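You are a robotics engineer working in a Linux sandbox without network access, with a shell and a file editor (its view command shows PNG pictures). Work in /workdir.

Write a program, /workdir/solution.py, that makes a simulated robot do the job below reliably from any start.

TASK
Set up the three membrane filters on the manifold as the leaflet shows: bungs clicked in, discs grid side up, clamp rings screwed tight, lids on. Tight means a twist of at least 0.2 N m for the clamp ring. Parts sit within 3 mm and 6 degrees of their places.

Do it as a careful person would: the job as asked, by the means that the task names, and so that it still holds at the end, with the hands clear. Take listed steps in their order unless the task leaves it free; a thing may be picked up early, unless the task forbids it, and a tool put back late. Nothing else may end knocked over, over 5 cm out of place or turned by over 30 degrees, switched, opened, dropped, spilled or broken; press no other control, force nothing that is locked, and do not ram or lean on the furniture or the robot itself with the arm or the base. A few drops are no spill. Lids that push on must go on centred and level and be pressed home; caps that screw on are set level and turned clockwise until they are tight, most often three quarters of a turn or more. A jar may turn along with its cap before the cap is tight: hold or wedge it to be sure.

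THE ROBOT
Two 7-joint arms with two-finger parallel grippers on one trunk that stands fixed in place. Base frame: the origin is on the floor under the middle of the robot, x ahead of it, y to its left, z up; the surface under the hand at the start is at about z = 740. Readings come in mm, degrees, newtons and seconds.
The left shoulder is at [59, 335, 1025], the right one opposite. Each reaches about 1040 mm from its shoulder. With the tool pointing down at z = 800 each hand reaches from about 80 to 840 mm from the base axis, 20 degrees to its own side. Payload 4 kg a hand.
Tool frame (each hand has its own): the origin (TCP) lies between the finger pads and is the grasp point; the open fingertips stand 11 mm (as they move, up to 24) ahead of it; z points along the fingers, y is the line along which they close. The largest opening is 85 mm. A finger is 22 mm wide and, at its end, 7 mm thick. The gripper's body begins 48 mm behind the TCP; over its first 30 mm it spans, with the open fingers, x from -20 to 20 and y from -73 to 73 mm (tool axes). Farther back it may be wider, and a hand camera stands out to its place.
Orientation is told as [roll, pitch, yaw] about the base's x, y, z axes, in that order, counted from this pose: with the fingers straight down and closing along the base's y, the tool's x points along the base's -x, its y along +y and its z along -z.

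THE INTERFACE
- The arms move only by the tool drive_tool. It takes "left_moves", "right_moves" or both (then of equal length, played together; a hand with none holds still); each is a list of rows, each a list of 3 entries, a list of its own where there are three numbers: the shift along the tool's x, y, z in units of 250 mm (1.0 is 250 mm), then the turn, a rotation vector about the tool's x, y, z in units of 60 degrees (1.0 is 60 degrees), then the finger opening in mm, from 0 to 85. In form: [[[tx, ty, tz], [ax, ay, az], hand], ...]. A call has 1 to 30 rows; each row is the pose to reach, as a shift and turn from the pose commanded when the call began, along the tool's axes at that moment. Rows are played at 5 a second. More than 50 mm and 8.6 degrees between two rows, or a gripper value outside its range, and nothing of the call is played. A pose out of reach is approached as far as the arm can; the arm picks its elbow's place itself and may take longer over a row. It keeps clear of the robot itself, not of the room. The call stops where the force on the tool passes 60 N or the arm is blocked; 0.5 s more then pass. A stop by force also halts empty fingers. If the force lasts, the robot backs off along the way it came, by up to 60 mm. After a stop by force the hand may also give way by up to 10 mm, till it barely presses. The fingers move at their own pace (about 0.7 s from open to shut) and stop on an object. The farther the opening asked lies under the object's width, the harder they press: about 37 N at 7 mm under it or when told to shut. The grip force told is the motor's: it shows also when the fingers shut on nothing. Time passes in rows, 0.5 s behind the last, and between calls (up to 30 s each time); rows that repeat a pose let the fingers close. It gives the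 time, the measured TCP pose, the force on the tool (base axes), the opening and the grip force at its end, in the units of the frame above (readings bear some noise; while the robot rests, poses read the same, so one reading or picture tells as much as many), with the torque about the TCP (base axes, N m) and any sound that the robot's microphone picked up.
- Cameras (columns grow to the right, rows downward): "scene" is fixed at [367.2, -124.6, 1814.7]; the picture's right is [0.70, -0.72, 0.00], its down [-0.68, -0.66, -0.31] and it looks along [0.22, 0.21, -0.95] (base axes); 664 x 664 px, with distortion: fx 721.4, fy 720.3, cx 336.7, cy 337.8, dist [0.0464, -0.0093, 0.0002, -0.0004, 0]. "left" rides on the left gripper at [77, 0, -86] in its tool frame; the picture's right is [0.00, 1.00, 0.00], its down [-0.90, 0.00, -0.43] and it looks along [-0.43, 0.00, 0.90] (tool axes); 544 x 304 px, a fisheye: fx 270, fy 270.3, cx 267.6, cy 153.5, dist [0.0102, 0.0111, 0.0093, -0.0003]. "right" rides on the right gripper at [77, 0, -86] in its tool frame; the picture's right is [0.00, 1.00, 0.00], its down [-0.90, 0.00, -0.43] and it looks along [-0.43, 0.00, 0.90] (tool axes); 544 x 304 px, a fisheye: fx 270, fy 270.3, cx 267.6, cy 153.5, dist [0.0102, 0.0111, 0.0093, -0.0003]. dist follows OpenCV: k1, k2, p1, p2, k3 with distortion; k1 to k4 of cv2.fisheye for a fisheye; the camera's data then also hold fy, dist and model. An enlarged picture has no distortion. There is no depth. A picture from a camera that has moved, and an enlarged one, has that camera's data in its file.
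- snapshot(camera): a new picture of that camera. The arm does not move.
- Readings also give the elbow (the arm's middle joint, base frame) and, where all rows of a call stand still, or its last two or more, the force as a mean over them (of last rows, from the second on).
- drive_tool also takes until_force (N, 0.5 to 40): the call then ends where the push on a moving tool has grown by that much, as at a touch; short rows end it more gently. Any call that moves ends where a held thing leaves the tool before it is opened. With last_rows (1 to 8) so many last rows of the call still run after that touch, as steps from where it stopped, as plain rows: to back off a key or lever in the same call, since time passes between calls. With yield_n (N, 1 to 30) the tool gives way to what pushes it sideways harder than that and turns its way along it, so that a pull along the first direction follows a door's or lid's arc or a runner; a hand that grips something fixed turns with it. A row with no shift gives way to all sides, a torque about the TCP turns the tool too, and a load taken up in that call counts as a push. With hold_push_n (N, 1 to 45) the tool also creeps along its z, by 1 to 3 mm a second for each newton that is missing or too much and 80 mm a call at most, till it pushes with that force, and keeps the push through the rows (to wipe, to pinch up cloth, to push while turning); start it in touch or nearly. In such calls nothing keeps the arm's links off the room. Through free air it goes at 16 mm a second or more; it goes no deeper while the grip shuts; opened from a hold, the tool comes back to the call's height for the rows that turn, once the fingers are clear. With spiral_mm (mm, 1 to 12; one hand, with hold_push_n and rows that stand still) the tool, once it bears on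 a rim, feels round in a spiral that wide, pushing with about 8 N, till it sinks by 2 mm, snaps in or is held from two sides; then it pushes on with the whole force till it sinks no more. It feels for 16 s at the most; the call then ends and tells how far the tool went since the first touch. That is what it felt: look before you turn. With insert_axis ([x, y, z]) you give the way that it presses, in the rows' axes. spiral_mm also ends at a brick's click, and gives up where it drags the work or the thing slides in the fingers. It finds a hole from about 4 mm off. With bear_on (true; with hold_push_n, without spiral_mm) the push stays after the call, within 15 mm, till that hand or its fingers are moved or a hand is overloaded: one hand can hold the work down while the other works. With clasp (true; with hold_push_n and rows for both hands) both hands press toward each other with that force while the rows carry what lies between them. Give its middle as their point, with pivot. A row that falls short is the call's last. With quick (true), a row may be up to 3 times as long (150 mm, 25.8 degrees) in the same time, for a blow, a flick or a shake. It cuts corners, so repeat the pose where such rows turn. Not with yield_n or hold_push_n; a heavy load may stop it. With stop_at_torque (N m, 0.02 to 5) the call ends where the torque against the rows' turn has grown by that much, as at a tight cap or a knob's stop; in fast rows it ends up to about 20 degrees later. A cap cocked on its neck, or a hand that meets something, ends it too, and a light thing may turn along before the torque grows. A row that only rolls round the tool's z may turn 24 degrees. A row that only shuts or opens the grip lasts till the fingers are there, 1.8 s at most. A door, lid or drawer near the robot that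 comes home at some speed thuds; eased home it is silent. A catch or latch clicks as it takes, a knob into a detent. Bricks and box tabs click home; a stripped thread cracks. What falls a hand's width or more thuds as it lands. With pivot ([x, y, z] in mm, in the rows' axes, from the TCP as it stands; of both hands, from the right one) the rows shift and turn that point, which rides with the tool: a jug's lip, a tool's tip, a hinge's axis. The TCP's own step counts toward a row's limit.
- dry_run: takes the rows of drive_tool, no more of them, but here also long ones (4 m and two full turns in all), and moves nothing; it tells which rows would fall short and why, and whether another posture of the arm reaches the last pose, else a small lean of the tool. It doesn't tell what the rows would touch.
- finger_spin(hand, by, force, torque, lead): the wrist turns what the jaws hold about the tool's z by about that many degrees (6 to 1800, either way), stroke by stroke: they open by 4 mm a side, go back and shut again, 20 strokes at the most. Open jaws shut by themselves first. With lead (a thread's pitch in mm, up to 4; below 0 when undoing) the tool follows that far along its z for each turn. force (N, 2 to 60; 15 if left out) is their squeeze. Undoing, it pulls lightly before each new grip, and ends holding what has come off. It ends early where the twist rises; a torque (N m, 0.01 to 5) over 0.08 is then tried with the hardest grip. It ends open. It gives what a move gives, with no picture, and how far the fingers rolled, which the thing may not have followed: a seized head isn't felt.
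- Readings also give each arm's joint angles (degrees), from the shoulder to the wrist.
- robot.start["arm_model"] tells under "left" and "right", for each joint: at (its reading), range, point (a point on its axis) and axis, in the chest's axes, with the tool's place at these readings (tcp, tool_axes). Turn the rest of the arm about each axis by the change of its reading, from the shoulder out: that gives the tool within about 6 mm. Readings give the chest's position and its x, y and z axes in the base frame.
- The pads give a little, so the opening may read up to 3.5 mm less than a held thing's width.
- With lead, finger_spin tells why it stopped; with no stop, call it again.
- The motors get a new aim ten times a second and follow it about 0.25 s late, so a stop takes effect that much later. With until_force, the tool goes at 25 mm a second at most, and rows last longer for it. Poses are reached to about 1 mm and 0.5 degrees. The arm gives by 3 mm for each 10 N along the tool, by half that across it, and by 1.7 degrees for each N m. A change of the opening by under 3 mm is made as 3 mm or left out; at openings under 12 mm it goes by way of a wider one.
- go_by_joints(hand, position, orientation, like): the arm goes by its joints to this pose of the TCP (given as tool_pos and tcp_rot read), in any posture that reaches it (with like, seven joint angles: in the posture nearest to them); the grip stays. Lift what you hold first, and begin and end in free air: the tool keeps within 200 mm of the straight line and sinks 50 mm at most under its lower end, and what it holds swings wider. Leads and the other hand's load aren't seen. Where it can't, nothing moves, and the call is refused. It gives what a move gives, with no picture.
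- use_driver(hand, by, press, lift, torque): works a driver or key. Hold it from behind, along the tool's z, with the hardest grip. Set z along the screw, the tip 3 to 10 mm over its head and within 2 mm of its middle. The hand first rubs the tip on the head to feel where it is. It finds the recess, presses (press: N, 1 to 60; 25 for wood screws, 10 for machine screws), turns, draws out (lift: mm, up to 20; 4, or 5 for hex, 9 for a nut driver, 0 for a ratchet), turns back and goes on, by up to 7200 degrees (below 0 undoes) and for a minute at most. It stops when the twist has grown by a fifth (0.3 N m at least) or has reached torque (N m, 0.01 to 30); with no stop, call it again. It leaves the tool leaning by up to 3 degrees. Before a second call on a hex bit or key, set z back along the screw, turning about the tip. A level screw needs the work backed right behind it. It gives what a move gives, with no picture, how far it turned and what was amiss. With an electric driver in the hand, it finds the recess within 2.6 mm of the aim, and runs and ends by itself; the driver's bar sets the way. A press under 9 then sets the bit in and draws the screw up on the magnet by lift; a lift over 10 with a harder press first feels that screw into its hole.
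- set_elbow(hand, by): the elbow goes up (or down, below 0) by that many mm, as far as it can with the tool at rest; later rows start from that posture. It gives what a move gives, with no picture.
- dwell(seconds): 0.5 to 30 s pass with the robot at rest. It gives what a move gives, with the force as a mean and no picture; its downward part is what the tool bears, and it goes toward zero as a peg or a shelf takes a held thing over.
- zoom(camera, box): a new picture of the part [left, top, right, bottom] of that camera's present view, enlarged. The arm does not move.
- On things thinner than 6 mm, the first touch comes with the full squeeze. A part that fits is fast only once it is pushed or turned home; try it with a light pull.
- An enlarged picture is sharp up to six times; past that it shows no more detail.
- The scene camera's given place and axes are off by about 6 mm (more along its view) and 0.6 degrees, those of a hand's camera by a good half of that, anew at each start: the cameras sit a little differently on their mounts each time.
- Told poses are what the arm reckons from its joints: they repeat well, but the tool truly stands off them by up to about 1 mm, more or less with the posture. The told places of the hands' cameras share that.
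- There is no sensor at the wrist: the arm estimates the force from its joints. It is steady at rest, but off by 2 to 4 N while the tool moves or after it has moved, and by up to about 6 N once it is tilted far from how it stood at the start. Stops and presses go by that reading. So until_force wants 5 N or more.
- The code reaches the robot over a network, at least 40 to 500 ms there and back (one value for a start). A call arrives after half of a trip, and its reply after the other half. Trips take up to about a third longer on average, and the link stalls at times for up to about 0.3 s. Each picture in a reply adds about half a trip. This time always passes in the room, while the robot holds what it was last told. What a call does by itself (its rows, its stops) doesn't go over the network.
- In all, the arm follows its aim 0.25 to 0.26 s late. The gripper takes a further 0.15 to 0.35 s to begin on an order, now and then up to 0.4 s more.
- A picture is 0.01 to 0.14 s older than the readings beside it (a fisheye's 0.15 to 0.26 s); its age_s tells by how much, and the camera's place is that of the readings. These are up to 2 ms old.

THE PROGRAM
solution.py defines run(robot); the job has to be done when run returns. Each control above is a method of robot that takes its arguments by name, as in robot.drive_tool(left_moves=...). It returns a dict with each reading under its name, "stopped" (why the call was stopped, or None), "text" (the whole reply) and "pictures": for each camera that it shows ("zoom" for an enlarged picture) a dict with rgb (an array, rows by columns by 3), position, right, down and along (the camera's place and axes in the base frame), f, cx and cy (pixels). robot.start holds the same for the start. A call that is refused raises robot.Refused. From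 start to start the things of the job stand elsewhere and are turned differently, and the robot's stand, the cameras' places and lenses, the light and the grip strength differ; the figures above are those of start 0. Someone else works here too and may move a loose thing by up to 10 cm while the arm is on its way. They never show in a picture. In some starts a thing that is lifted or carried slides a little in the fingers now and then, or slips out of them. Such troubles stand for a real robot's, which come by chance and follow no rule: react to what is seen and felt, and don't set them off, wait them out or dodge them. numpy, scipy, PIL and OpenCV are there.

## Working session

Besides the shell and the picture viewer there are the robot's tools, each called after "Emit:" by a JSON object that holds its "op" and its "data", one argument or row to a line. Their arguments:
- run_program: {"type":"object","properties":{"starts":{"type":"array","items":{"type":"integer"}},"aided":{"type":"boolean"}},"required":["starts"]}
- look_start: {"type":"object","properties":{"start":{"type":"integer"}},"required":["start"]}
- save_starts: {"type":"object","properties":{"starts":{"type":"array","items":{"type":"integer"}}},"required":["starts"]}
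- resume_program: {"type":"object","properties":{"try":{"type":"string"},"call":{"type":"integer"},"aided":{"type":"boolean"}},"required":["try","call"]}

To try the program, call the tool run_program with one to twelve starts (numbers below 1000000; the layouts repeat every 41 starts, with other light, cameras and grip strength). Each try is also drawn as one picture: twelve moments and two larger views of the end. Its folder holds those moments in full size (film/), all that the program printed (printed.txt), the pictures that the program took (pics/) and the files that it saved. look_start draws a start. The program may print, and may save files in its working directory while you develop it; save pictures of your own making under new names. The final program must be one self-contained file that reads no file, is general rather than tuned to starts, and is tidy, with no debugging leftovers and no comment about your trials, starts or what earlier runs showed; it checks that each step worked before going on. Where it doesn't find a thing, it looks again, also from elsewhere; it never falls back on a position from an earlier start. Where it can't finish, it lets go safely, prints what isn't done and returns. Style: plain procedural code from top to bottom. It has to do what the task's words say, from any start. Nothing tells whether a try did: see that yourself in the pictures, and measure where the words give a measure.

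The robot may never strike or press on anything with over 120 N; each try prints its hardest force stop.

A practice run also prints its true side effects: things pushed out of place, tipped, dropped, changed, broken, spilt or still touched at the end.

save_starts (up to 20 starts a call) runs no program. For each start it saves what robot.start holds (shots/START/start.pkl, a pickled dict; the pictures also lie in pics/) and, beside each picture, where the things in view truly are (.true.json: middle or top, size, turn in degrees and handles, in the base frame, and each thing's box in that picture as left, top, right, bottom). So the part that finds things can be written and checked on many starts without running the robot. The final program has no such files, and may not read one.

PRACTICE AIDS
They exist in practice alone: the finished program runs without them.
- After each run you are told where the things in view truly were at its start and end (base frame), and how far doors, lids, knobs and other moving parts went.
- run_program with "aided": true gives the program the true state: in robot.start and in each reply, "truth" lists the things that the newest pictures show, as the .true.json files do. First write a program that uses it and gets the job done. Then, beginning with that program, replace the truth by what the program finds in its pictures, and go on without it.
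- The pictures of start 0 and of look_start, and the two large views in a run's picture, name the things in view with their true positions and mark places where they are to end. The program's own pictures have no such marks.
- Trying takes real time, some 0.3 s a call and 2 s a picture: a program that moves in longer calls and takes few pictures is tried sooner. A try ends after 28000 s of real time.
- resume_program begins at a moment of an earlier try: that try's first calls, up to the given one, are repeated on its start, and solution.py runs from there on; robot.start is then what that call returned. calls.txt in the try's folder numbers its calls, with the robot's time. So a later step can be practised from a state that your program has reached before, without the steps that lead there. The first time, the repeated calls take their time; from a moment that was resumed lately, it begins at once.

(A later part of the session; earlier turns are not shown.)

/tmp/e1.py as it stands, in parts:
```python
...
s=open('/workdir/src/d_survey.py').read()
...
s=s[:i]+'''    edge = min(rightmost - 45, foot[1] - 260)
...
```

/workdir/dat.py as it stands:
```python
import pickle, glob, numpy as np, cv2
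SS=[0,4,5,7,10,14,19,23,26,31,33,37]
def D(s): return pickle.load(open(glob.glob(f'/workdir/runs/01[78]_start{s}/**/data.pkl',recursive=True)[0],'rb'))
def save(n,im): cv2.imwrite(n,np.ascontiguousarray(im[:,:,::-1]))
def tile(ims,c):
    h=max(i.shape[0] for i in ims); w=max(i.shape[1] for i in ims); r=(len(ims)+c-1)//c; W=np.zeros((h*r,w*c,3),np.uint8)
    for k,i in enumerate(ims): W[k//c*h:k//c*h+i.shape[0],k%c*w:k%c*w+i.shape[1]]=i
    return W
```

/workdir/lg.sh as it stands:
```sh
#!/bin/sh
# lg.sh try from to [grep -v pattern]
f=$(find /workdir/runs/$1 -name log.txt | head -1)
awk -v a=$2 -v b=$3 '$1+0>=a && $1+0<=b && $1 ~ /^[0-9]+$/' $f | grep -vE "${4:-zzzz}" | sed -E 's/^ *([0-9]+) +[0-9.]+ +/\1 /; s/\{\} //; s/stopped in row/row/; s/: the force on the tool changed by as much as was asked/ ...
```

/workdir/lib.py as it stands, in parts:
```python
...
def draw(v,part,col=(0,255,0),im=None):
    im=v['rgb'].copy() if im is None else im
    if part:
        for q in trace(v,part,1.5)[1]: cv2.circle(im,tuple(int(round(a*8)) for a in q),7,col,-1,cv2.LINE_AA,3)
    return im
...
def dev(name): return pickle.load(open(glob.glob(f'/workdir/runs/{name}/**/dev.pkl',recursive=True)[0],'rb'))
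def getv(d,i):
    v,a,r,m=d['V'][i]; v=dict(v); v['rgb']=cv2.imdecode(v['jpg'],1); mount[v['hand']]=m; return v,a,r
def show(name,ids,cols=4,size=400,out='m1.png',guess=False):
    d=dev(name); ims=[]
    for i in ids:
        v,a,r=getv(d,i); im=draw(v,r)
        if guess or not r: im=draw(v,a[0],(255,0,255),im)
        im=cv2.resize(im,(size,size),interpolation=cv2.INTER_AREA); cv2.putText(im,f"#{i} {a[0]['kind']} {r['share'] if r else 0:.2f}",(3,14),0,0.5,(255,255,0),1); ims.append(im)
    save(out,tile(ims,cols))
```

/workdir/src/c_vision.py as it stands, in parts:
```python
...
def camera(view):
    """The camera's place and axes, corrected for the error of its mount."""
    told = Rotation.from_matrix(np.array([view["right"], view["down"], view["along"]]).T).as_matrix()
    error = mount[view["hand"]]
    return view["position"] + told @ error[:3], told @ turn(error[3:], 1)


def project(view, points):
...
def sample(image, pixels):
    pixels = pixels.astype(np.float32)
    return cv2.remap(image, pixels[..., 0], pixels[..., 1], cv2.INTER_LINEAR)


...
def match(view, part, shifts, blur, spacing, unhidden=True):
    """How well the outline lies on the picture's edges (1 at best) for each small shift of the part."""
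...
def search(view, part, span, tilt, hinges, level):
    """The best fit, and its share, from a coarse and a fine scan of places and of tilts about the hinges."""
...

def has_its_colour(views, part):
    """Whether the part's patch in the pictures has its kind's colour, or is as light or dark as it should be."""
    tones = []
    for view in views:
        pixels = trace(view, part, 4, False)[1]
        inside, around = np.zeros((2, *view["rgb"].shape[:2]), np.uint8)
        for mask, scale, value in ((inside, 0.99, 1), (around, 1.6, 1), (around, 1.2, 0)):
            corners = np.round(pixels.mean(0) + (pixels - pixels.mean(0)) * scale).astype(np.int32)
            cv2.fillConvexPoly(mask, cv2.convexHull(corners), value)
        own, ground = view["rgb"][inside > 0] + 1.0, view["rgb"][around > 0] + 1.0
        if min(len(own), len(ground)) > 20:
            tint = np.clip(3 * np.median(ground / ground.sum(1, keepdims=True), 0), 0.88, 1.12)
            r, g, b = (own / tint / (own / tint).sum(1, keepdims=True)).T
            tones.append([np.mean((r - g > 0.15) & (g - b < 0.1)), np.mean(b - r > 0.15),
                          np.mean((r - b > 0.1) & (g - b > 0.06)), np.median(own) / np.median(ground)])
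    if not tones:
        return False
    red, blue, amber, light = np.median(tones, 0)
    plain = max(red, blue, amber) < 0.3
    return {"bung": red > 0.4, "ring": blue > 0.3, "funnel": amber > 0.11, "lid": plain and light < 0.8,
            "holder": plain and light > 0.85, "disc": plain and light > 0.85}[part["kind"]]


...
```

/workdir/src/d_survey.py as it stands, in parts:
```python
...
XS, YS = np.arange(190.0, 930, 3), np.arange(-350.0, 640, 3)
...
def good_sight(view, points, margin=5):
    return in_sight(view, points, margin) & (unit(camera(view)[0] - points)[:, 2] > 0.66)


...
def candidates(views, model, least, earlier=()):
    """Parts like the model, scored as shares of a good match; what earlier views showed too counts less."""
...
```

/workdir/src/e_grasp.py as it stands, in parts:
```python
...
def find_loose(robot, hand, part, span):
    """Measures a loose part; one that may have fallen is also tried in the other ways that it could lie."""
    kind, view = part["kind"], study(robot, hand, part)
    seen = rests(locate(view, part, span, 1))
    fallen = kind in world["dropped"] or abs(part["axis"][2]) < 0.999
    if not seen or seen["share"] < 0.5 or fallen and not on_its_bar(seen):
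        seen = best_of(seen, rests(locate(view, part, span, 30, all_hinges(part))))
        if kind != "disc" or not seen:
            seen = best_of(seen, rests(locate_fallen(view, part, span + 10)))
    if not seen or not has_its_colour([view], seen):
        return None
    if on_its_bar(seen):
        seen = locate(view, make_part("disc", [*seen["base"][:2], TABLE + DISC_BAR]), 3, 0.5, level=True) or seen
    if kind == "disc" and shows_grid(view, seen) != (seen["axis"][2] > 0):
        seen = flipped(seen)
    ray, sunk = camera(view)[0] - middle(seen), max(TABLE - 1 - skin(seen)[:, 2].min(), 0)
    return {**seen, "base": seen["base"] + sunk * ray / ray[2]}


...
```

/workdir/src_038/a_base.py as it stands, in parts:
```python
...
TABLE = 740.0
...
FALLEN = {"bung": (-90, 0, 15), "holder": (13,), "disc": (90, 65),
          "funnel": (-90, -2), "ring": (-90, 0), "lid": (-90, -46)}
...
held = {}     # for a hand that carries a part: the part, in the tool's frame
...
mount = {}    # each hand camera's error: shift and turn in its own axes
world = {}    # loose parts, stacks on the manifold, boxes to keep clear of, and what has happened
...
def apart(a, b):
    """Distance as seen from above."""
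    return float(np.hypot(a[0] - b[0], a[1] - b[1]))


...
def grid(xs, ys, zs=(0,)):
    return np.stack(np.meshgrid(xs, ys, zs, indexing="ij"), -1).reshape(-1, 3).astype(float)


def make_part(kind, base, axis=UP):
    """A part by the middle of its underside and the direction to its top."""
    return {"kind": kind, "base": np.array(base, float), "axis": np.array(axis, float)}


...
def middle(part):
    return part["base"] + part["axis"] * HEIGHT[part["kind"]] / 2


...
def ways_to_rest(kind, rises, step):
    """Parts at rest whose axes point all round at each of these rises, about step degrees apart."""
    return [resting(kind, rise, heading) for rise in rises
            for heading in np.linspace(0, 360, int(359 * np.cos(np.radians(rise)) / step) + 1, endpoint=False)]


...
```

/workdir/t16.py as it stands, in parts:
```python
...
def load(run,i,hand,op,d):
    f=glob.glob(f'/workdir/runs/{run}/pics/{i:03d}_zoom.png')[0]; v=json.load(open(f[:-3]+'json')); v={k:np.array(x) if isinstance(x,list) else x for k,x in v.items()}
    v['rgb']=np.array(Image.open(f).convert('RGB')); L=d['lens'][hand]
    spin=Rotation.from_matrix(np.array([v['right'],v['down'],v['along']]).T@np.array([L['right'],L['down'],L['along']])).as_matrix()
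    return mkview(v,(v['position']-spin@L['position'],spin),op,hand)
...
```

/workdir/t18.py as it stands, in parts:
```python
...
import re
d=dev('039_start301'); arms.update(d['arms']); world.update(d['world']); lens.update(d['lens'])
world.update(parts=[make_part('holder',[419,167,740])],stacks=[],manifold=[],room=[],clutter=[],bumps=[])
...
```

```bash
cd /workdir; cat > t19.py <<'E'
from lib import *
import sys
d=dev('039_start310')
print(len(d['S']))
ims=[]
for k in (2,4,5):
    views=d['S'][k][0]
    for i in (5,6):
        v=views[i]; mount['left']=d['S'][k][1]
        c=project(v,np.array([580,320,750.])).astype(int); x0,y0=np.clip(c-[80,70],0,[544-160,304-140])
        ims.append(cv2.resize(v['rgb'][y0:y0+140,x0:x0+160],None,fx=3,fy=3,interpolation=cv2.INTER_CUBIC))
save('m1.png',tile(ims,2))
E
python3 t19.py; W=165 ./lg.sh 039_start310 579 586 '^[0-9]+ (< travel|> |\. g|\. d|< step|< hover|< review|< find_man|< survey|< fetch|< measure_stack)' | head -50;  W=165 ./lg.sh 039_start310 1267 1290 '^[0-9]+ (< travel|> |\. g|< step|< hover|< review|< find_man|< survey|< fetch|< measure_stack)' | head -50
```

```text
24
579 < locate disc@[758.3 26.0 850.0]^[0.0 0.0] 4 2 () = disc@[756.9 25.1 850.2]^[0.4 -0.0] sh0.55 #118
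579 < shows_grid disc@[756.9 25.1 850.2]^[0.4 -0.0] sh0.55 = False
579 < locate disc@[758.3 26.0 850.0]^[0.0 0.0] 14 30 ([1.0 0.0 0.0],[0.7 0.7 0.0],[0.0 1.0 0.0],[-0.7 0.7 0.0]) = disc@[752.6 19.8 841.3]^[17.8 23.0] sh0.52 #119
579 < shows_grid disc@[752.6 19.8 841.3]^[17.8 23.0] sh0.52 = False
579 < sits_right = False
580 . d l [732.8,25.9,940.0] [0.1,24.2,-179.9] F [1.4,-0.1,-1.7] op 69.9 0.0 
581 < locate holder@[758.3 26.0 796.0]^[0.0 0.0] 8 0.50 = holder@[756.7 25.1 796.0]^[0.0 -0.0] sh0.72 #120
581 < measure_stack left holder stack[756.7 25.1 0.0] = True
581 < review = None
581 > fetch disc stack[756.7 25.1 0.0]
581 > is_there disc@[793.0 206.3 747.1]^[-0.0 -25.0]
582 . g r [340.2,-430.0,1119.5] [0.1,-0.1,180.0] F [-1.1,0.8,0.7] op 0.0 43.2 
582 < travel right [-19.9 -2.3 0.0 95.1 -0.0 87.1 19.9] = True
583 . g l [625.0,-145.0,1089.7] [-0.2,31.9,179.6] F [0.4,-1.6,0.7] op 69.9 0.1 
583 < travel left [50.2 47.7 1.4 34.0 23.3 77.5 -50.1] = True
584 . d l [624.8,-145.1,1089.9] [-0.2,31.9,179.6] F [0.5,-1.6,0.7] op 69.9 0.0 
585 < locate disc@[793.0 206.3 747.1]^[-0.0 -25.0] 14 1 = disc@[788.4 210.0 737.5]^[-0.0 -24.9] sh0.46 #121
585 < locate disc@[793.0 206.3 747.1]^[-0.0 -25.0] 14 30 ([-0.0 -0.9 -0.4],[0.7 -0.6 -0.3],[1.0 -0.0 -0.0],[0.7 0.6 0.3]) = disc@[785.1 209.3 737.2]^[18.3 -19.5] sh0
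585 < shows_grid disc@[788.4 210.0 737.5]^[-0.0 -24.9] sh0.35 = True
585 < is_there = (7.90,0.10)
585 > pick_up disc@[785.7 203.3 746.1]^[-0.0 -24.9] sh0.35 stack[756.7 25.1 0.0]
585 > reach_for disc@[785.7 203.3 746.1]^[-0.0 -24.9] sh0.35 stack[756.7 25.1 0.0]
585 < plan_grasp disc@[785.7 203.3 746.1]^[-0.0 -24.9] sh0.35 stack[756.7 25.1 0.0] (left,right) = None
585 < reach_for = None
585 < pick_up = None
585 < fetch = None
585 > survey 
586 . g r [340.2,-430.0,1119.5] [0.1,-0.1,180.0] F [-0.9,0.7,1.0] op 0.0 42.7 
586 < travel right [-19.9 -2.3 0.0 95.1 -0.0 87.1 19.9] = True
1267 < locate disc@[760.0 23.0 850.0]^[0.0 0.0] 4 2 () = disc@[756.7 23.9 850.1]^[0.7 -0.1] sh0.41 #267
1267 < shows_grid disc@[756.7 23.9 850.1]^[0.7 -0.1] sh0.41 = False
1267 < locate disc@[760.0 23.0 850.0]^[0.0 0.0] 14 30 ([1.0 0.0 0.0],[0.7 0.7 0.0],[0.0 1.0 0.0],[-0.7 0.7 0.0]) = disc@[770.5 22.1 841.0]^[-37.1 3.5] sh0.62 #268
1267 < shows_grid disc@[770.5 22.1 841.0]^[-37.1 3.5] sh0.62 = False
1267 < sits_right = False
1268 . d l [754.3,1.9,940.1] [0.2,24.0,-165.2] F [0.4,0.6,-0.7] op 70.5 0.0 
1269 < locate holder@[760.0 23.0 796.0]^[0.0 0.0] 8 0.50 = holder@[756.4 25.1 796.1]^[0.0 0.0] sh0.69 #269
1269 < measure_stack left holder stack[756.4 25.2 0.0] = True
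1269 < review = None
1269 > fetch disc stack[756.4 25.2 0.0]
1269 > is_there disc@[646.9 304.9 747.1]^[-17.4 -17.4]
1270 . g r [340.3,-429.8,1119.9] [0.1,-0.1,-179.8] F [0.9,0.0,4.0] op 69.9 0.0 
1270 < travel right [-19.9 -2.3 0.0 95.1 -0.0 87.1 19.9] = True
1271 . d l [754.4,1.3,975.0] [0.2,24.0,-165.2] F [-0.9,0.0,-1.9] op 70.5 0.1 
1272 . g l [725.0,171.2,1027.2] [1.1,25.4,-175.3] F [0.4,-0.8,0.5] op 70.5 0.0 
1273 . g l [599.2,320.0,1038.2] [-0.1,31.5,179.8] F [1.3,-1.2,-0.1] op 70.5 0.0 
1273 < travel left [3.2 12.7 2.2 102.4 0.4 33.3 -1.2] = True
1274 . d l [599.2,319.9,1038.1] [-0.1,31.5,179.8] F [1.4,-1.2,-0.3] op 70.5 0.1 
1275 < locate disc@[646.9 304.9 747.1]^[-17.4 -17.4] 14 1 = None #270
1275 < locate disc@[646.9 304.9 747.1]^[-17.4 -17.4] 14 30 ([-0.6 -0.6 -0.4],[0.0 -1.0 -0.3],[0.7 -0.7 -0.0],[1.0 -0.0 0.3]) = disc@[646.7 304.7 742.7]^[-5.6 0.2] sh
1275 < shows_grid disc@[646.7 304.7 742.7]^[-5.6 0.2] sh0.42 = False
1275 < is_there = (4.26,158.49)
1275 > pick_up disc@[646.1 304.7 748.6]^[5.6 -0.2]v stack[756.4 25.2 0.0]
1275 > reach_for disc@[646.1 304.7 748.6]^[5.6 -0.2]v stack[756.4 25.2 0.0]
1275 < plan_grasp disc@[646.1 304.7 748.6]^[5.6 -0.2]v stack[756.4 25.2 0.0] (left,right) = (left,1,0,[2.4 43.5 0.0 78.9 0.1 52.1 -2.4])
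1276 . g r [340.3,-429.9,1119.9] [0.1,-0.1,-179.8] F [1.7,0.3,3.2] op 69.9 0.1 
1276 < travel right [-19.9 -2.3 0.0 95.1 -0.0 87.1 19.9] = True
1277 . d l [599.2,319.9,1038.1] [-0.1,31.5,179.8] F [1.4,-1.2,-0.3] op 52.4 0.0 
1278 . g l [644.5,304.2,853.5] [0.0,5.6,179.8] F [0.8,-0.6,-0.4] op 52.4 0.0 
1278 < travel left [2.4 43.5 0.0 78.9 0.1 52.1 -2.4] = True
1279 . d l [644.5,304.3,853.9] [0.0,5.6,179.8] F [0.7,-0.5,-0.4] op 52.4 0.1 
1280 < locate disc@[646.1 304.7 748.6]^[5.6 -0.2]v 14 1 = None #272
1280 < locate disc@[646.1 304.7 748.6]^[5.6 -0.2]v 14 30 ([-1.0 0.0 -0.1],[-0.7 0.7 -0.1],[0.0 1.0 -0.0],[0.7 0.7 0.1]) = disc@[644.8 306.7 752.8]^[9.4 -25.0]v sh0.7
1280 < shows_grid disc@[644.8 306.7 752.8]^[9.4 -25.0]v sh0.71 = False
1280 < plan_grasp disc@[644.8 306.7 752.9]^[9.4 -25.0]v sh0.71 stack[756.4 25.2 0.0] (left,right) = (left,1,12,[-6.2 44.2 0.0 79.0 -17.9 54.2 -94.8])
1281 . g r [340.3,-429.8,1119.9] [0.1,-0.1,-179.8] F [1.5,0.4,3.2] op 69.9 0.1 
1281 < travel right [-19.9 -2.3 0.0 95.1 -0.0 87.1 19.9] = True
1282 . g l [642.2,314.8,854.8] [-0.2,-15.0,-69.0] F [0.0,-0.5,-1.7] op 52.4 0.0 
1282 < travel left [-6.2 44.2 0.0 79.0 -17.9 54.2 -94.8] = True
1283 . d l [642.2,314.8,854.7] [-0.2,-15.0,-69.0] F [0.2,-0.5,-1.7] op 52.4 0.1 
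1284 < locate disc@[644.8 306.7 752.9]^[9.4 -25.0]v sh0.71 14 1 = disc@[646.3 303.8 750.6]^[9.5 -24.9]v sh0.72 #274
1284 < locate disc@[644.8 306.7 752.9]^[9.4 -25.0]v sh0.71 14 30 ([-0.3 0.8 -0.5],[0.4 0.8 -0.3],[0.9 0.4 -0.0],[0.9 -0.3 0.3]) = disc@[646.2 303.8 750.6]^[11.0 -24.
1285 . d l [641.3,295.4,880.2] [-0.1,-14.9,-68.9] F [1.4,1.6,0.1] op 52.4 0.0 
1285 < step_aside left = None
1286 . d l [641.9,295.0,880.5] [0.0,-14.9,-68.9] F [0.3,0.9,-1.8] op 52.4 0.0 
1287 < locate disc@[644.8 306.7 752.9]^[9.4 -25.0]v sh0.71 14 1 = disc@[646.2 304.6 750.6]^[9.5 -25.0]v sh0.61 #276
1287 < locate disc@[644.8 306.7 752.9]^[9.4 -25.0]v sh0.71 14 30 ([-0.3 0.8 -0.5],[0.4 0.8 -0.3],[0.9 0.4 -0.0],[0.9 -0.3 0.3]) = disc@[646.0 304.6 751.5]^[11.2 -17.
1287 < reach_for = None
1287 < pick_up = None
1287 < fetch = None
```

View /workdir/m1.png

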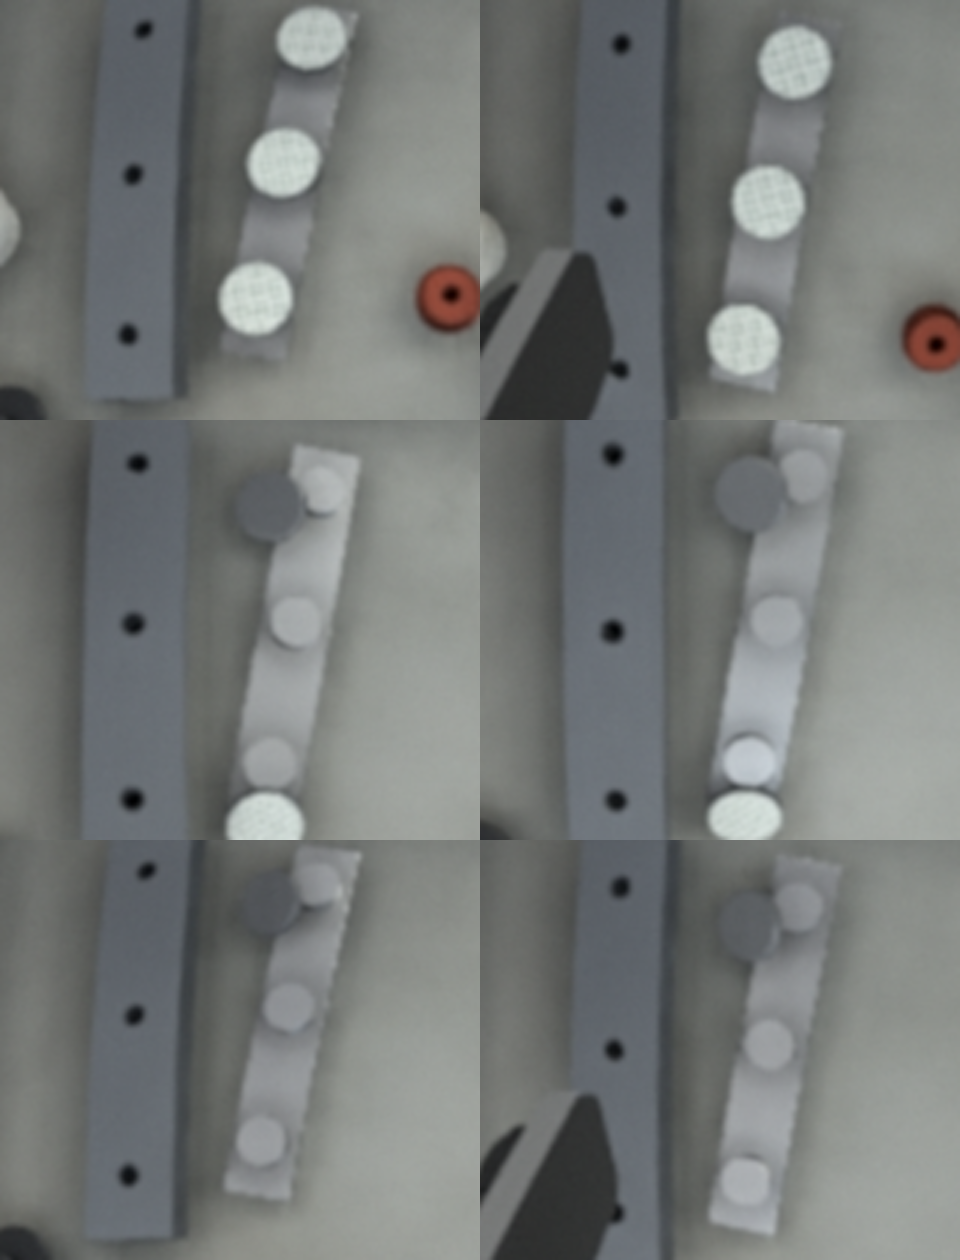

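```bash
cd /workdir; cat > t20.py <<'E'
from lib import *
import lib,re,sys
src=open('src/c_vision.py').read()
fn=re.search(r'def has_its_colour.*?(?=\n\n\ndef )',src,re.S)[0].replace('def has_its_colour','def tones_of').split('    plain =')[0].replace('return False','return None')+'    return np.round([red,blue,amber,light],2)\n'
exec(fn)
d=dev('039_start310')
for i in (271,273,274,276):
    v,a,r=getv(d,i); print(310,i,r and round(r['share'],2),r and tones_of([v],r))
for k in range(3,10):
    views,m,st=d['S'][k]; mount['left']=m
    p=make_part('disc',[646.2,303.8,750.6],[0.165,-0.42,-0.89])
    vs=[v for v in views if good_sight(v,middle(p)[None])[0]]
    print(k,len(vs),tones_of(vs,p),[round(float(match(v,p,grid((-2,0,2),(-2,0,2)),1.0,5).max()),2) for v in vs])
d=dev('039_start301')
for i in (114,118,120,122,124):
    v,a,r=getv(d,i); print(301,i,r and round(r['share'],2),r and tones_of([v],r))
show('039_start301',[114,118,120,122,124,126],3,400,'m2.png')
E
python3 t20.py; cat bench7.py | head -60
```

```text
310 271 0.42 [0.   0.   0.   0.93]
310 273 0.71 [0.   0.   0.   0.98]
310 274 0.69 [0.   0.   0.   0.74]
310 276 0.59 [0.   0.   0.   1.02]
3 5 [0.   0.   0.   0.97] [0.18, 0.15, 0.29, 0.47, 0.16]
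4 6 [0.   0.   0.   0.96] [0.27, 0.2, 0.41, 0.56, 0.15, 0.22]
5 4 [0.   0.   0.   0.94] [0.21, 0.22, 0.23, 0.13]
6 5 [0.   0.   0.   0.93] [0.24, 0.18, 0.28, 0.41, 0.19]
7 6 [0.   0.   0.   0.97] [0.29, 0.17, 0.46, 0.48, 0.21, 0.26]
8 4 [0.   0.   0.   0.94] [0.16, 0.24, 0.33, 0.18]
9 5 [0.   0.   0.   0.95] [0.27, 0.15, 0.35, 0.35, 0.16]
301 114 0.58 [0.   0.   0.   1.06]
301 118 0.62 [0.   0.   0.   1.05]
301 120 0.52 [0.  0.  0.  1.1]
301 122 0.63 [0.  0.  0.  1.1]
301 124 0.7 [0.   0.   0.   1.14]
from lib import *
import sys,time
cases=pickle.load(open('bench.pkl','rb'))
for n in eval(sys.argv[1]):
    c=cases[n]; T=c['truth']; views,m,stacks=c['S']; mount['left']=m; t=time.time()
    world.update(parts=[],phantoms=[],dropped={T['kind']},stacks=stacks); held.clear()
    find_parts([dict(v) for v in views],[dict(v) for v in c['ref'][0]])
    P=[p for p in world['parts'] if p['kind']==T['kind']]
    print(n,c['name'],T['kind'],'FOUND' if any(apart(middle(p),middle(T))<16 for p in P) else 'missed',[f"{apart(middle(p),middle(T)):.0f}mm {p['score']:.2f}" for p in P],f'{time.time()-t:.0f}s',flush=True)
```

View /workdir/m2.png

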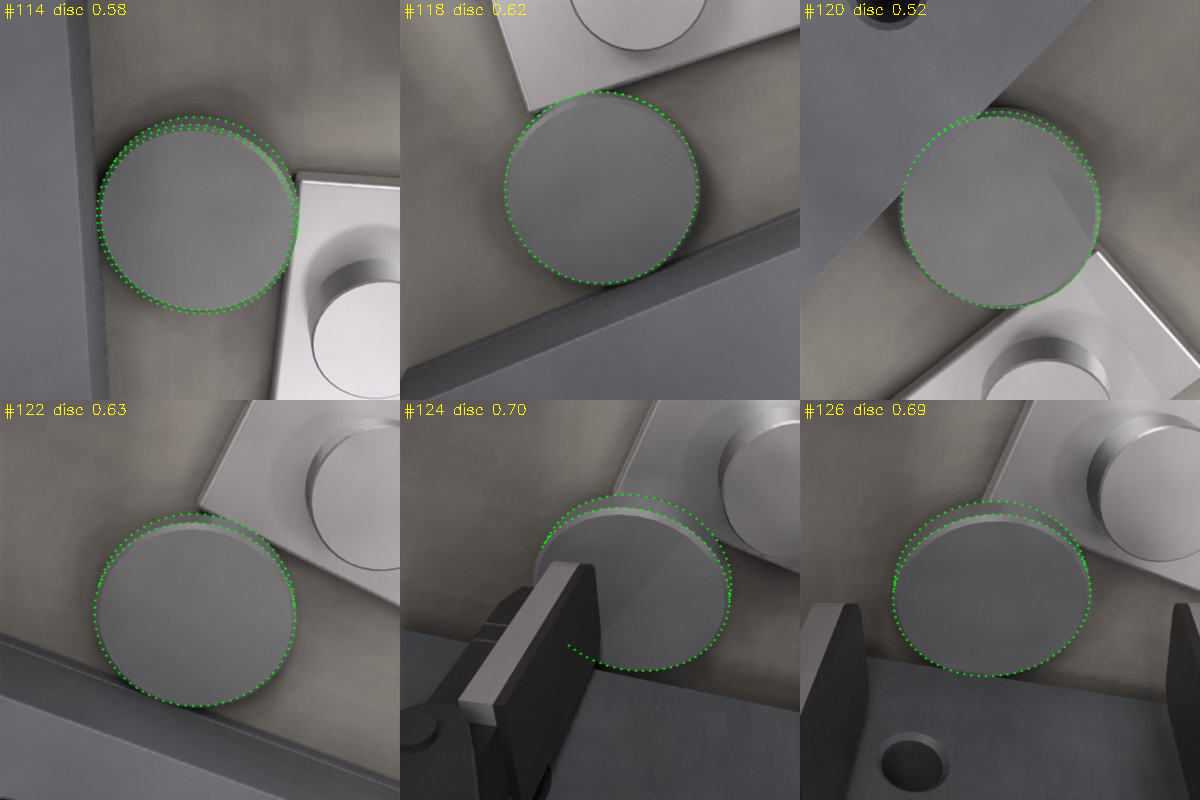

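```bash
cd /workdir; cat > t21.py <<'E'
from lib import *
import sys,time
d=dev('039_start310'); T=np.array([646,305.,751])
first=[dict(v) for v in d['S'][1][0]]
for k in eval(sys.argv[1]):
    views,m,st=d['S'][k]; mount['left']=m; views=[dict(v) for v in views]
    world.update(parts=[],phantoms=[],dropped={'disc'},stacks=st); held.clear()
    found=[]
    for model in ways_to_rest('disc',FALLEN['disc'],20): found+=candidates(views,model,0.25,first)
    found.sort(key=lambda p:-p['score']); keep=[]
    for p in found:
        if all(apart(middle(p),middle(q))>25 for q in keep) and all(apart(middle(p),s['place'])>28 for s in st): keep.append(p)
    print(k,len(keep),' '.join(f"{'*' if apart(middle(p),T)<14 else ''}({middle(p)[0]:.0f},{middle(p)[1]:.0f}){p['score']:.2f}" for p in keep[:26]),flush=True)
E
python3 t21.py '(3,4,5)' > o0 & python3 t21.py '(6,7,8)' > o1; wait; cat o0 o1; python3 - <<'E'
import pickle
c=pickle.load(open('/workdir/bench.pkl','rb'))
print(len(c)); print([(x['name'],x['truth']['kind']) for x in c])
E
cat bench0.py
```

```text
3 38 (586,301)0.57 (514,313)0.55 (517,-59)0.51 (229,91)0.46 (631,-332)0.42 (223,-128)0.39 (802,250)0.36 (526,-335)0.36 (343,109)0.35 (547,-350)0.35 (472,-338)0.34 (799,64)0.34 (346,241)0.34 (190,-281)0.33 (847,190)0.33 (349,-29)0.32 (190,-239)0.32 (580,-335)0.32 *(643,304)0.31 (661,268)0.30 (796,130)0.30 (796,25)0.30 (739,-44)0.29 (316,-77)0.29 (796,181)0.29 (289,-23)0.29
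4 18 (484,310)1.08 (523,301)0.41 (517,-59)0.41 *(646,304)0.39 (586,-158)0.39 (814,181)0.37 (808,256)0.35 (805,52)0.32 (802,-11)0.30 (802,127)0.30 (610,286)0.30 (661,268)0.29 (559,298)0.27 (514,-254)0.27 (547,481)0.26 (532,-341)0.26 (493,-344)0.26 (595,319)0.25
5 44 (907,-47)0.42 (817,220)0.42 (817,82)0.39 (883,181)0.38 (793,256)0.38 (220,76)0.37 (535,-335)0.37 (499,-350)0.35 (262,211)0.35 (466,-326)0.34 (907,58)0.34 (799,25)0.34 (817,157)0.34 (217,-59)0.33 (817,277)0.32 (538,301)0.32 (217,220)0.32 (610,286)0.32 (595,319)0.31 (190,-266)0.31 (676,-335)0.31 (316,211)0.31 (217,-191)0.30 (910,-110)0.30 (901,10)0.30 (661,268)0.29
6 40 (793,205)0.52 (229,91)0.46 (544,-350)0.42 (223,-128)0.39 (799,256)0.39 (631,-332)0.39 (793,133)0.38 (346,109)0.37 (508,-335)0.36 (793,67)0.36 *(646,304)0.35 (346,241)0.34 (190,-263)0.34 (190,-296)0.34 (349,-29)0.33 (577,-332)0.33 (472,-338)0.33 (505,304)0.33 (847,190)0.33 (796,25)0.31 (289,-23)0.31 (739,-41)0.30 (592,319)0.29 (664,271)0.29 (517,334)0.29 (541,301)0.28
7 17 (811,196)0.38 (589,-155)0.38 *(646,304)0.38 (808,52)0.38 (805,130)0.35 (502,310)0.33 (805,253)0.32 (661,268)0.30 (799,-5)0.30 (517,334)0.30 (532,-320)0.29 (601,292)0.29 (559,298)0.28 (514,-254)0.27 (589,-320)0.26 (532,-347)0.26 (544,481)0.25
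8 44 (817,220)0.41 (907,-47)0.41 (793,256)0.38 (883,181)0.37 (817,79)0.37 (220,76)0.36 (475,-335)0.36 (535,-335)0.35 (265,214)0.34 (499,-350)0.34 (799,25)0.34 *(634,301)0.33 (907,58)0.33 (610,283)0.33 (817,286)0.32 (676,-335)0.32 (541,298)0.32 (658,268)0.32 (217,220)0.32 (217,-59)0.32 (829,139)0.31 (595,319)0.31 (226,352)0.31 (217,-191)0.31 (577,289)0.30 (319,211)0.30
39
[('021_start14', 'holder'), ('021_start14', 'disc'), ('021_start19', 'holder'), ('021_start19', 'holder'), ('021_start19', 'disc'), ('021_start26', 'disc'), ('021_start5', 'holder'), ('023_start12', 'ring'), ('023_start18', 'holder'), ('023_start26', 'holder'), ('023_start4', 'disc'), ('023_start4', 'disc'), ('023_start4', 'disc'), ('023_start4', 'funnel'), ('023_start8', 'bung'), ('023_start8', 'holder'), ('029_start143', 'bung'), ('029_start143', 'holder'), ('029_start152', 'bung'), ('030_start175', 'disc'), ('032_start1230', 'bung'), ('037_start205', 'disc'), ('037_start209', 'funnel'), ('037_start210', 'disc'), ('037_start210', 'funnel'), ('037_start219', 'funnel'), ('037_start228', 'disc'), ('037_start228', 'disc'), ('037_start228', 'disc'), ('037_start228', 'disc'), ('037_start231', 'disc'), ('037_start231', 'disc'), ('037_start231', 'bung'), ('037_start231', 'bung'), ('037_start231', 'bung'), ('037_start238', 'holder'), ('037_start238', 'holder'), ('037_start238', 'holder'), ('037_start238', 'holder')]
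from lib import *
import re,os
def parse(s):
    m=re.search(r'(\w+)@\[([^\]]*)\]\^\[([^\]]*)\](v?)',s)
    a=np.sin(np.radians([float(x) for x in m[3].split()])); z=np.sqrt(max(1-a@a,0))*(-1 if m[4] else 1)
    return make_part(m[1],[float(x) for x in m[2].split()],unit(np.r_[a,z]))
cases=[]
for f in sorted(glob.glob('runs/0[23]*/log.txt')):
    name=f.split('/')[1]; L=open(f).read().split('\n')
    if sum('< find_parts' in l for l in L)<3 or not os.path.exists(f.replace('log.txt','dev.pkl')): continue
    k=-1; since={}; found=[]; vs=[]
    for l in L:
        if '< find_parts' in l: k+=1
        if '> reach_for' in l: vs=[]
        m=re.search(r'< locate .*#(\d+)',l)
        if m: vs.append(int(m[1]))
        if '< close_on' in l and l.rstrip().endswith('True') and k>=2 and vs:
            p=parse(l)
            usual=p['axis'][2]>0.995 and (p['kind']!='disc' or abs(p['base'][2]-755)<3)
            if not usual and middle(p)[2]<800: found.append((k,p,list(vs)))
            vs=[]
    extra={'037_start228':(range(4,8),make_part('disc',(635,308,743.5)),[]),'037_start231':(range(2,5),make_part('bung',(488,304,744)),[52,55,63,66])}
    if not found and name not in extra: continue
    d=dev(name)
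    if len(d['S'][0])!=3: print(name,'old format'); continue
    if name=='037_start238':
        k,p,v=found[0]; found=[(j,p,[38,41] if j==2 else v if j==k else []) for j in range(2,k+1)]+found[1:]
    if name in extra: ks,p,v=extra[name]; found+=[(j,p,v if j==ks[0] else []) for j in ks]
    for k,p,v in found:
        pics={}
        for i in v:
            view,a,r,m=d['V'][i]; pics.setdefault(view['id'],(view,a[0],m))
        cases.append(dict(name=name,k=k,truth=p,S=d['S'][k],ref=d['S'][1],pics=list(pics.values()),room=d['world'].get('room'),front=d['world'].get('front')))
        print(name,k,p['kind'],middle(p).round(),'rise %.0f'%np.degrees(np.arcsin(p['axis'][2])),len(pics))
pickle.dump(cases,open('bench.pkl','wb')); print(len(cases))
```

```bash
cd /workdir; cat > t22.py <<'E'
from lib import *
import sys,time
def change_map(views,earlier):
    spots=grid(XS,YS,[TABLE+6]); maps=[]
    for view,old in product(views,earlier):
        if np.linalg.norm(view['position']-old['position'])<6:
            a,b=(sample(cv2.GaussianBlur(np.log(v['rgb']+np.float32(20)),(0,0),1.2),project(v,spots).reshape(len(XS),-1,2)) for v in (view,old))
            seen=(good_sight(view,spots)&good_sight(old,spots)).reshape(len(XS),-1)
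            diff=np.abs(a-b-np.median((a-b)[seen],0)).max(2)
            maps.append(np.where(seen,diff,np.nan))
    return np.nan_to_num(np.nanmean(maps,0))
ims=[]
for name,k in (('039_start310',4),('039_start301',10),('038_start228',4),('037_start228',4)):
    d=dev(name); first=d['S'][1][0]; views,m,st=d['S'][k]; mount['left']=m
    c=change_map(views,first)
    ims.append(cv2.resize(cv2.applyColorMap(np.clip(c[::-1,::-1]*1000,0,255).astype(np.uint8),cv2.COLORMAP_INFERNO)[:,:,::-1],None,fx=2,fy=2))
save('m1.png',tile(ims,2))
E
python3 t22.py 2>&1 | tail -3
```

```text
/workdir/t22.py:11: RuntimeWarning: Mean of empty slice
  return np.nan_to_num(np.nanmean(maps,0))
```

View /workdir/m1.png

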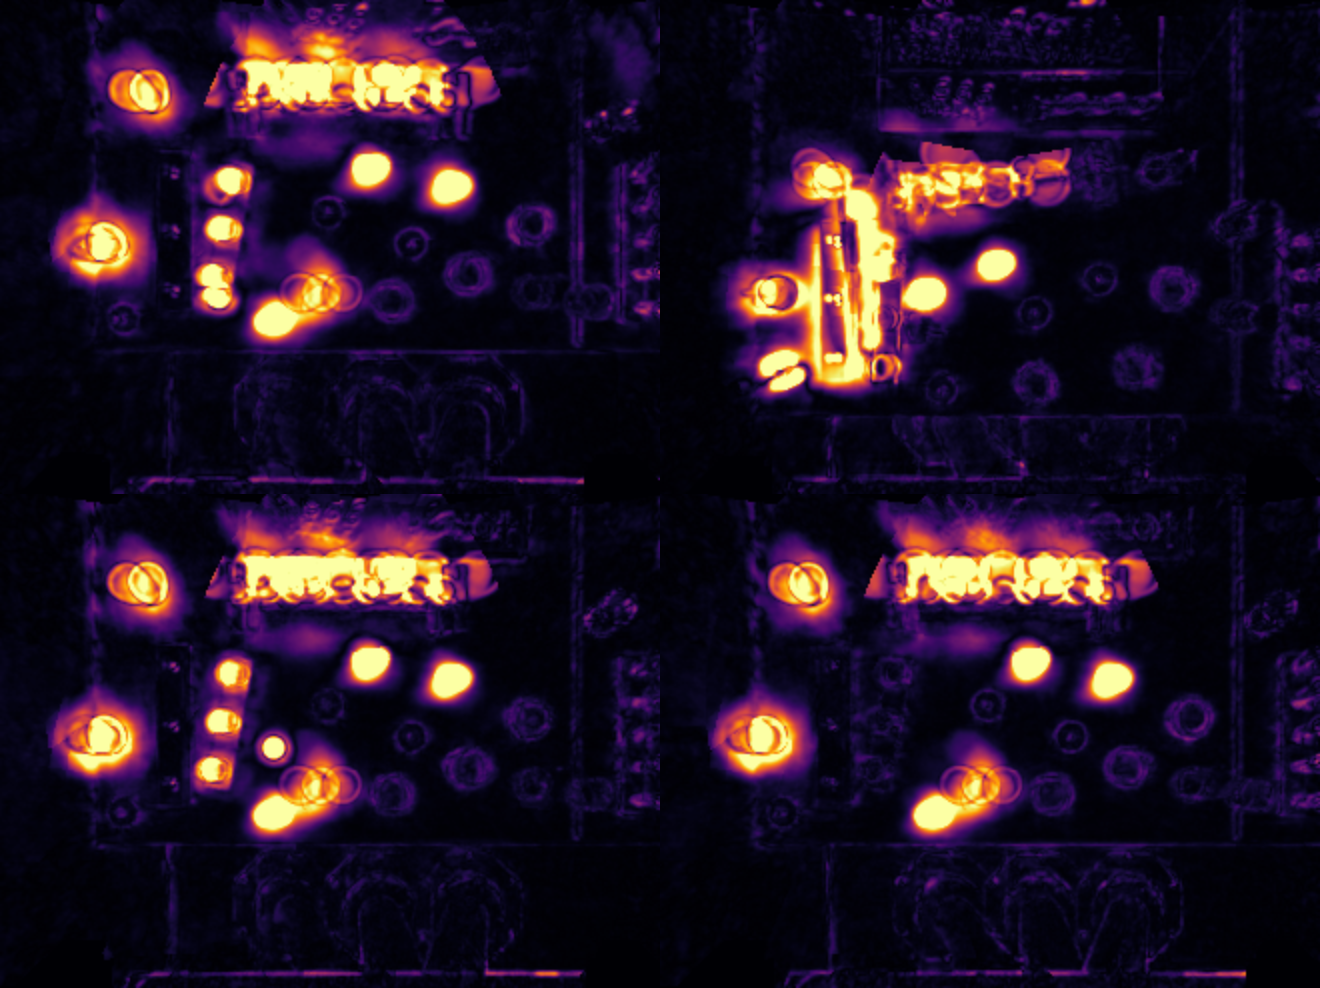

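```bash
cd /workdir; cat > t23.py <<'E'
from lib import *
import re
ims=[]
for f in sorted(glob.glob('runs/039*/log.txt')):
    name=f.split('/')[1]; L=open(f).read().split('\n'); d=None; inside=False; seenp=[]
    for l in L:
        if '> is_there' in l: inside=True; ids=[]; head=l.split('is_there')[1].strip()
        m=re.search(r'< locate .*#(\d+)',l)
        if m and inside: ids.append(int(m[1]))
        if '< is_there' in l:
            inside=False
            if ids and head[:16] not in seenp:
                seenp.append(head[:16]); d=d or dev(name)
                best=max(ids,key=lambda i:d['V'][i][2]['share'] if d['V'][i][2] else 0)
                v,a,r=getv(d,best); im=cv2.resize(draw(v,r),(260,260),interpolation=cv2.INTER_AREA)
                res=l.split('=')[-1].strip()
                cv2.putText(im,f"{name[9:]} #{best} {a[0]['kind']} {r['share'] if r else 0:.2f} {res[:4]}",(3,14),0,0.45,(255,255,0),1); ims.append(im)
                print(name,head,res,r and round(r['share'],2))
save('m1.png',tile(ims,5))
E
python3 t23.py
```

```text
039_start301 bung@[367.0 439.0 766.0]^[0.0 0.0]v sc0.72 (4.32,105.27) 0.68
039_start301 bung@[370.0 439.0 766.0]^[0.0 0.0]v sc0.66 (5.00,105.24) 0.72
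039_start301 disc@[450.1 318.1 747.1]^[17.4 17.4] sc0.51 (6.97,22.81) 0.43
039_start301 bung@[367.0 442.0 766.0]^[0.0 0.0]v sc0.74 (5.23,105.37) 0.68
039_start301 disc@[561.1 277.9 747.1]^[17.4 -17.4] sc0.52 (6.64,162.65) 0.56
039_start301 disc@[530.7 280.0 747.1]^[25.0 0.0] sc0.46 None 0.43
039_start301 disc@[459.1 282.1 747.1]^[17.4 17.4] sc0.47 None 0.53
039_start301 disc@[232.0 89.7 747.1]^[0.0 25.0] sc0.49 None None
039_start301 disc@[670.0 2.7 747.1]^[0.0 25.0] sc0.43 (6.49,149.68) 0.49
039_start301 disc@[390.1 -334.1 747.1]^[17.4 -17.4] sc0.43 None 0.37
039_start301 disc@[928.0 242.3 747.1]^[-0.0 -25.0] sc0.43 (18.85,123.69) 0.61
039_start310 bung@[514.0 211.0 766.0]^[0.0 0.0]v sc0.72 (2.50,0.38) 0.79
039_start310 disc@[793.0 206.3 747.1]^[-0.0 -25.0] sc0.52 (7.90,0.10) 0.38
039_start310 disc@[229.0 89.7 747.1]^[0.0 25.0] sc0.46 None None
039_start310 disc@[646.9 304.9 747.1]^[-17.4 -17.4] sc0.42 (4.26,158.49) 0.42
039_start310 disc@[544.0 -351.3 747.1]^[0.0 25.0] sc0.43 None 0.36
039_start333 funnel@[507.9 -204.9 764.6]^[69.9 20.0]v sc0.85 (3.76,4.26) 0.89
```

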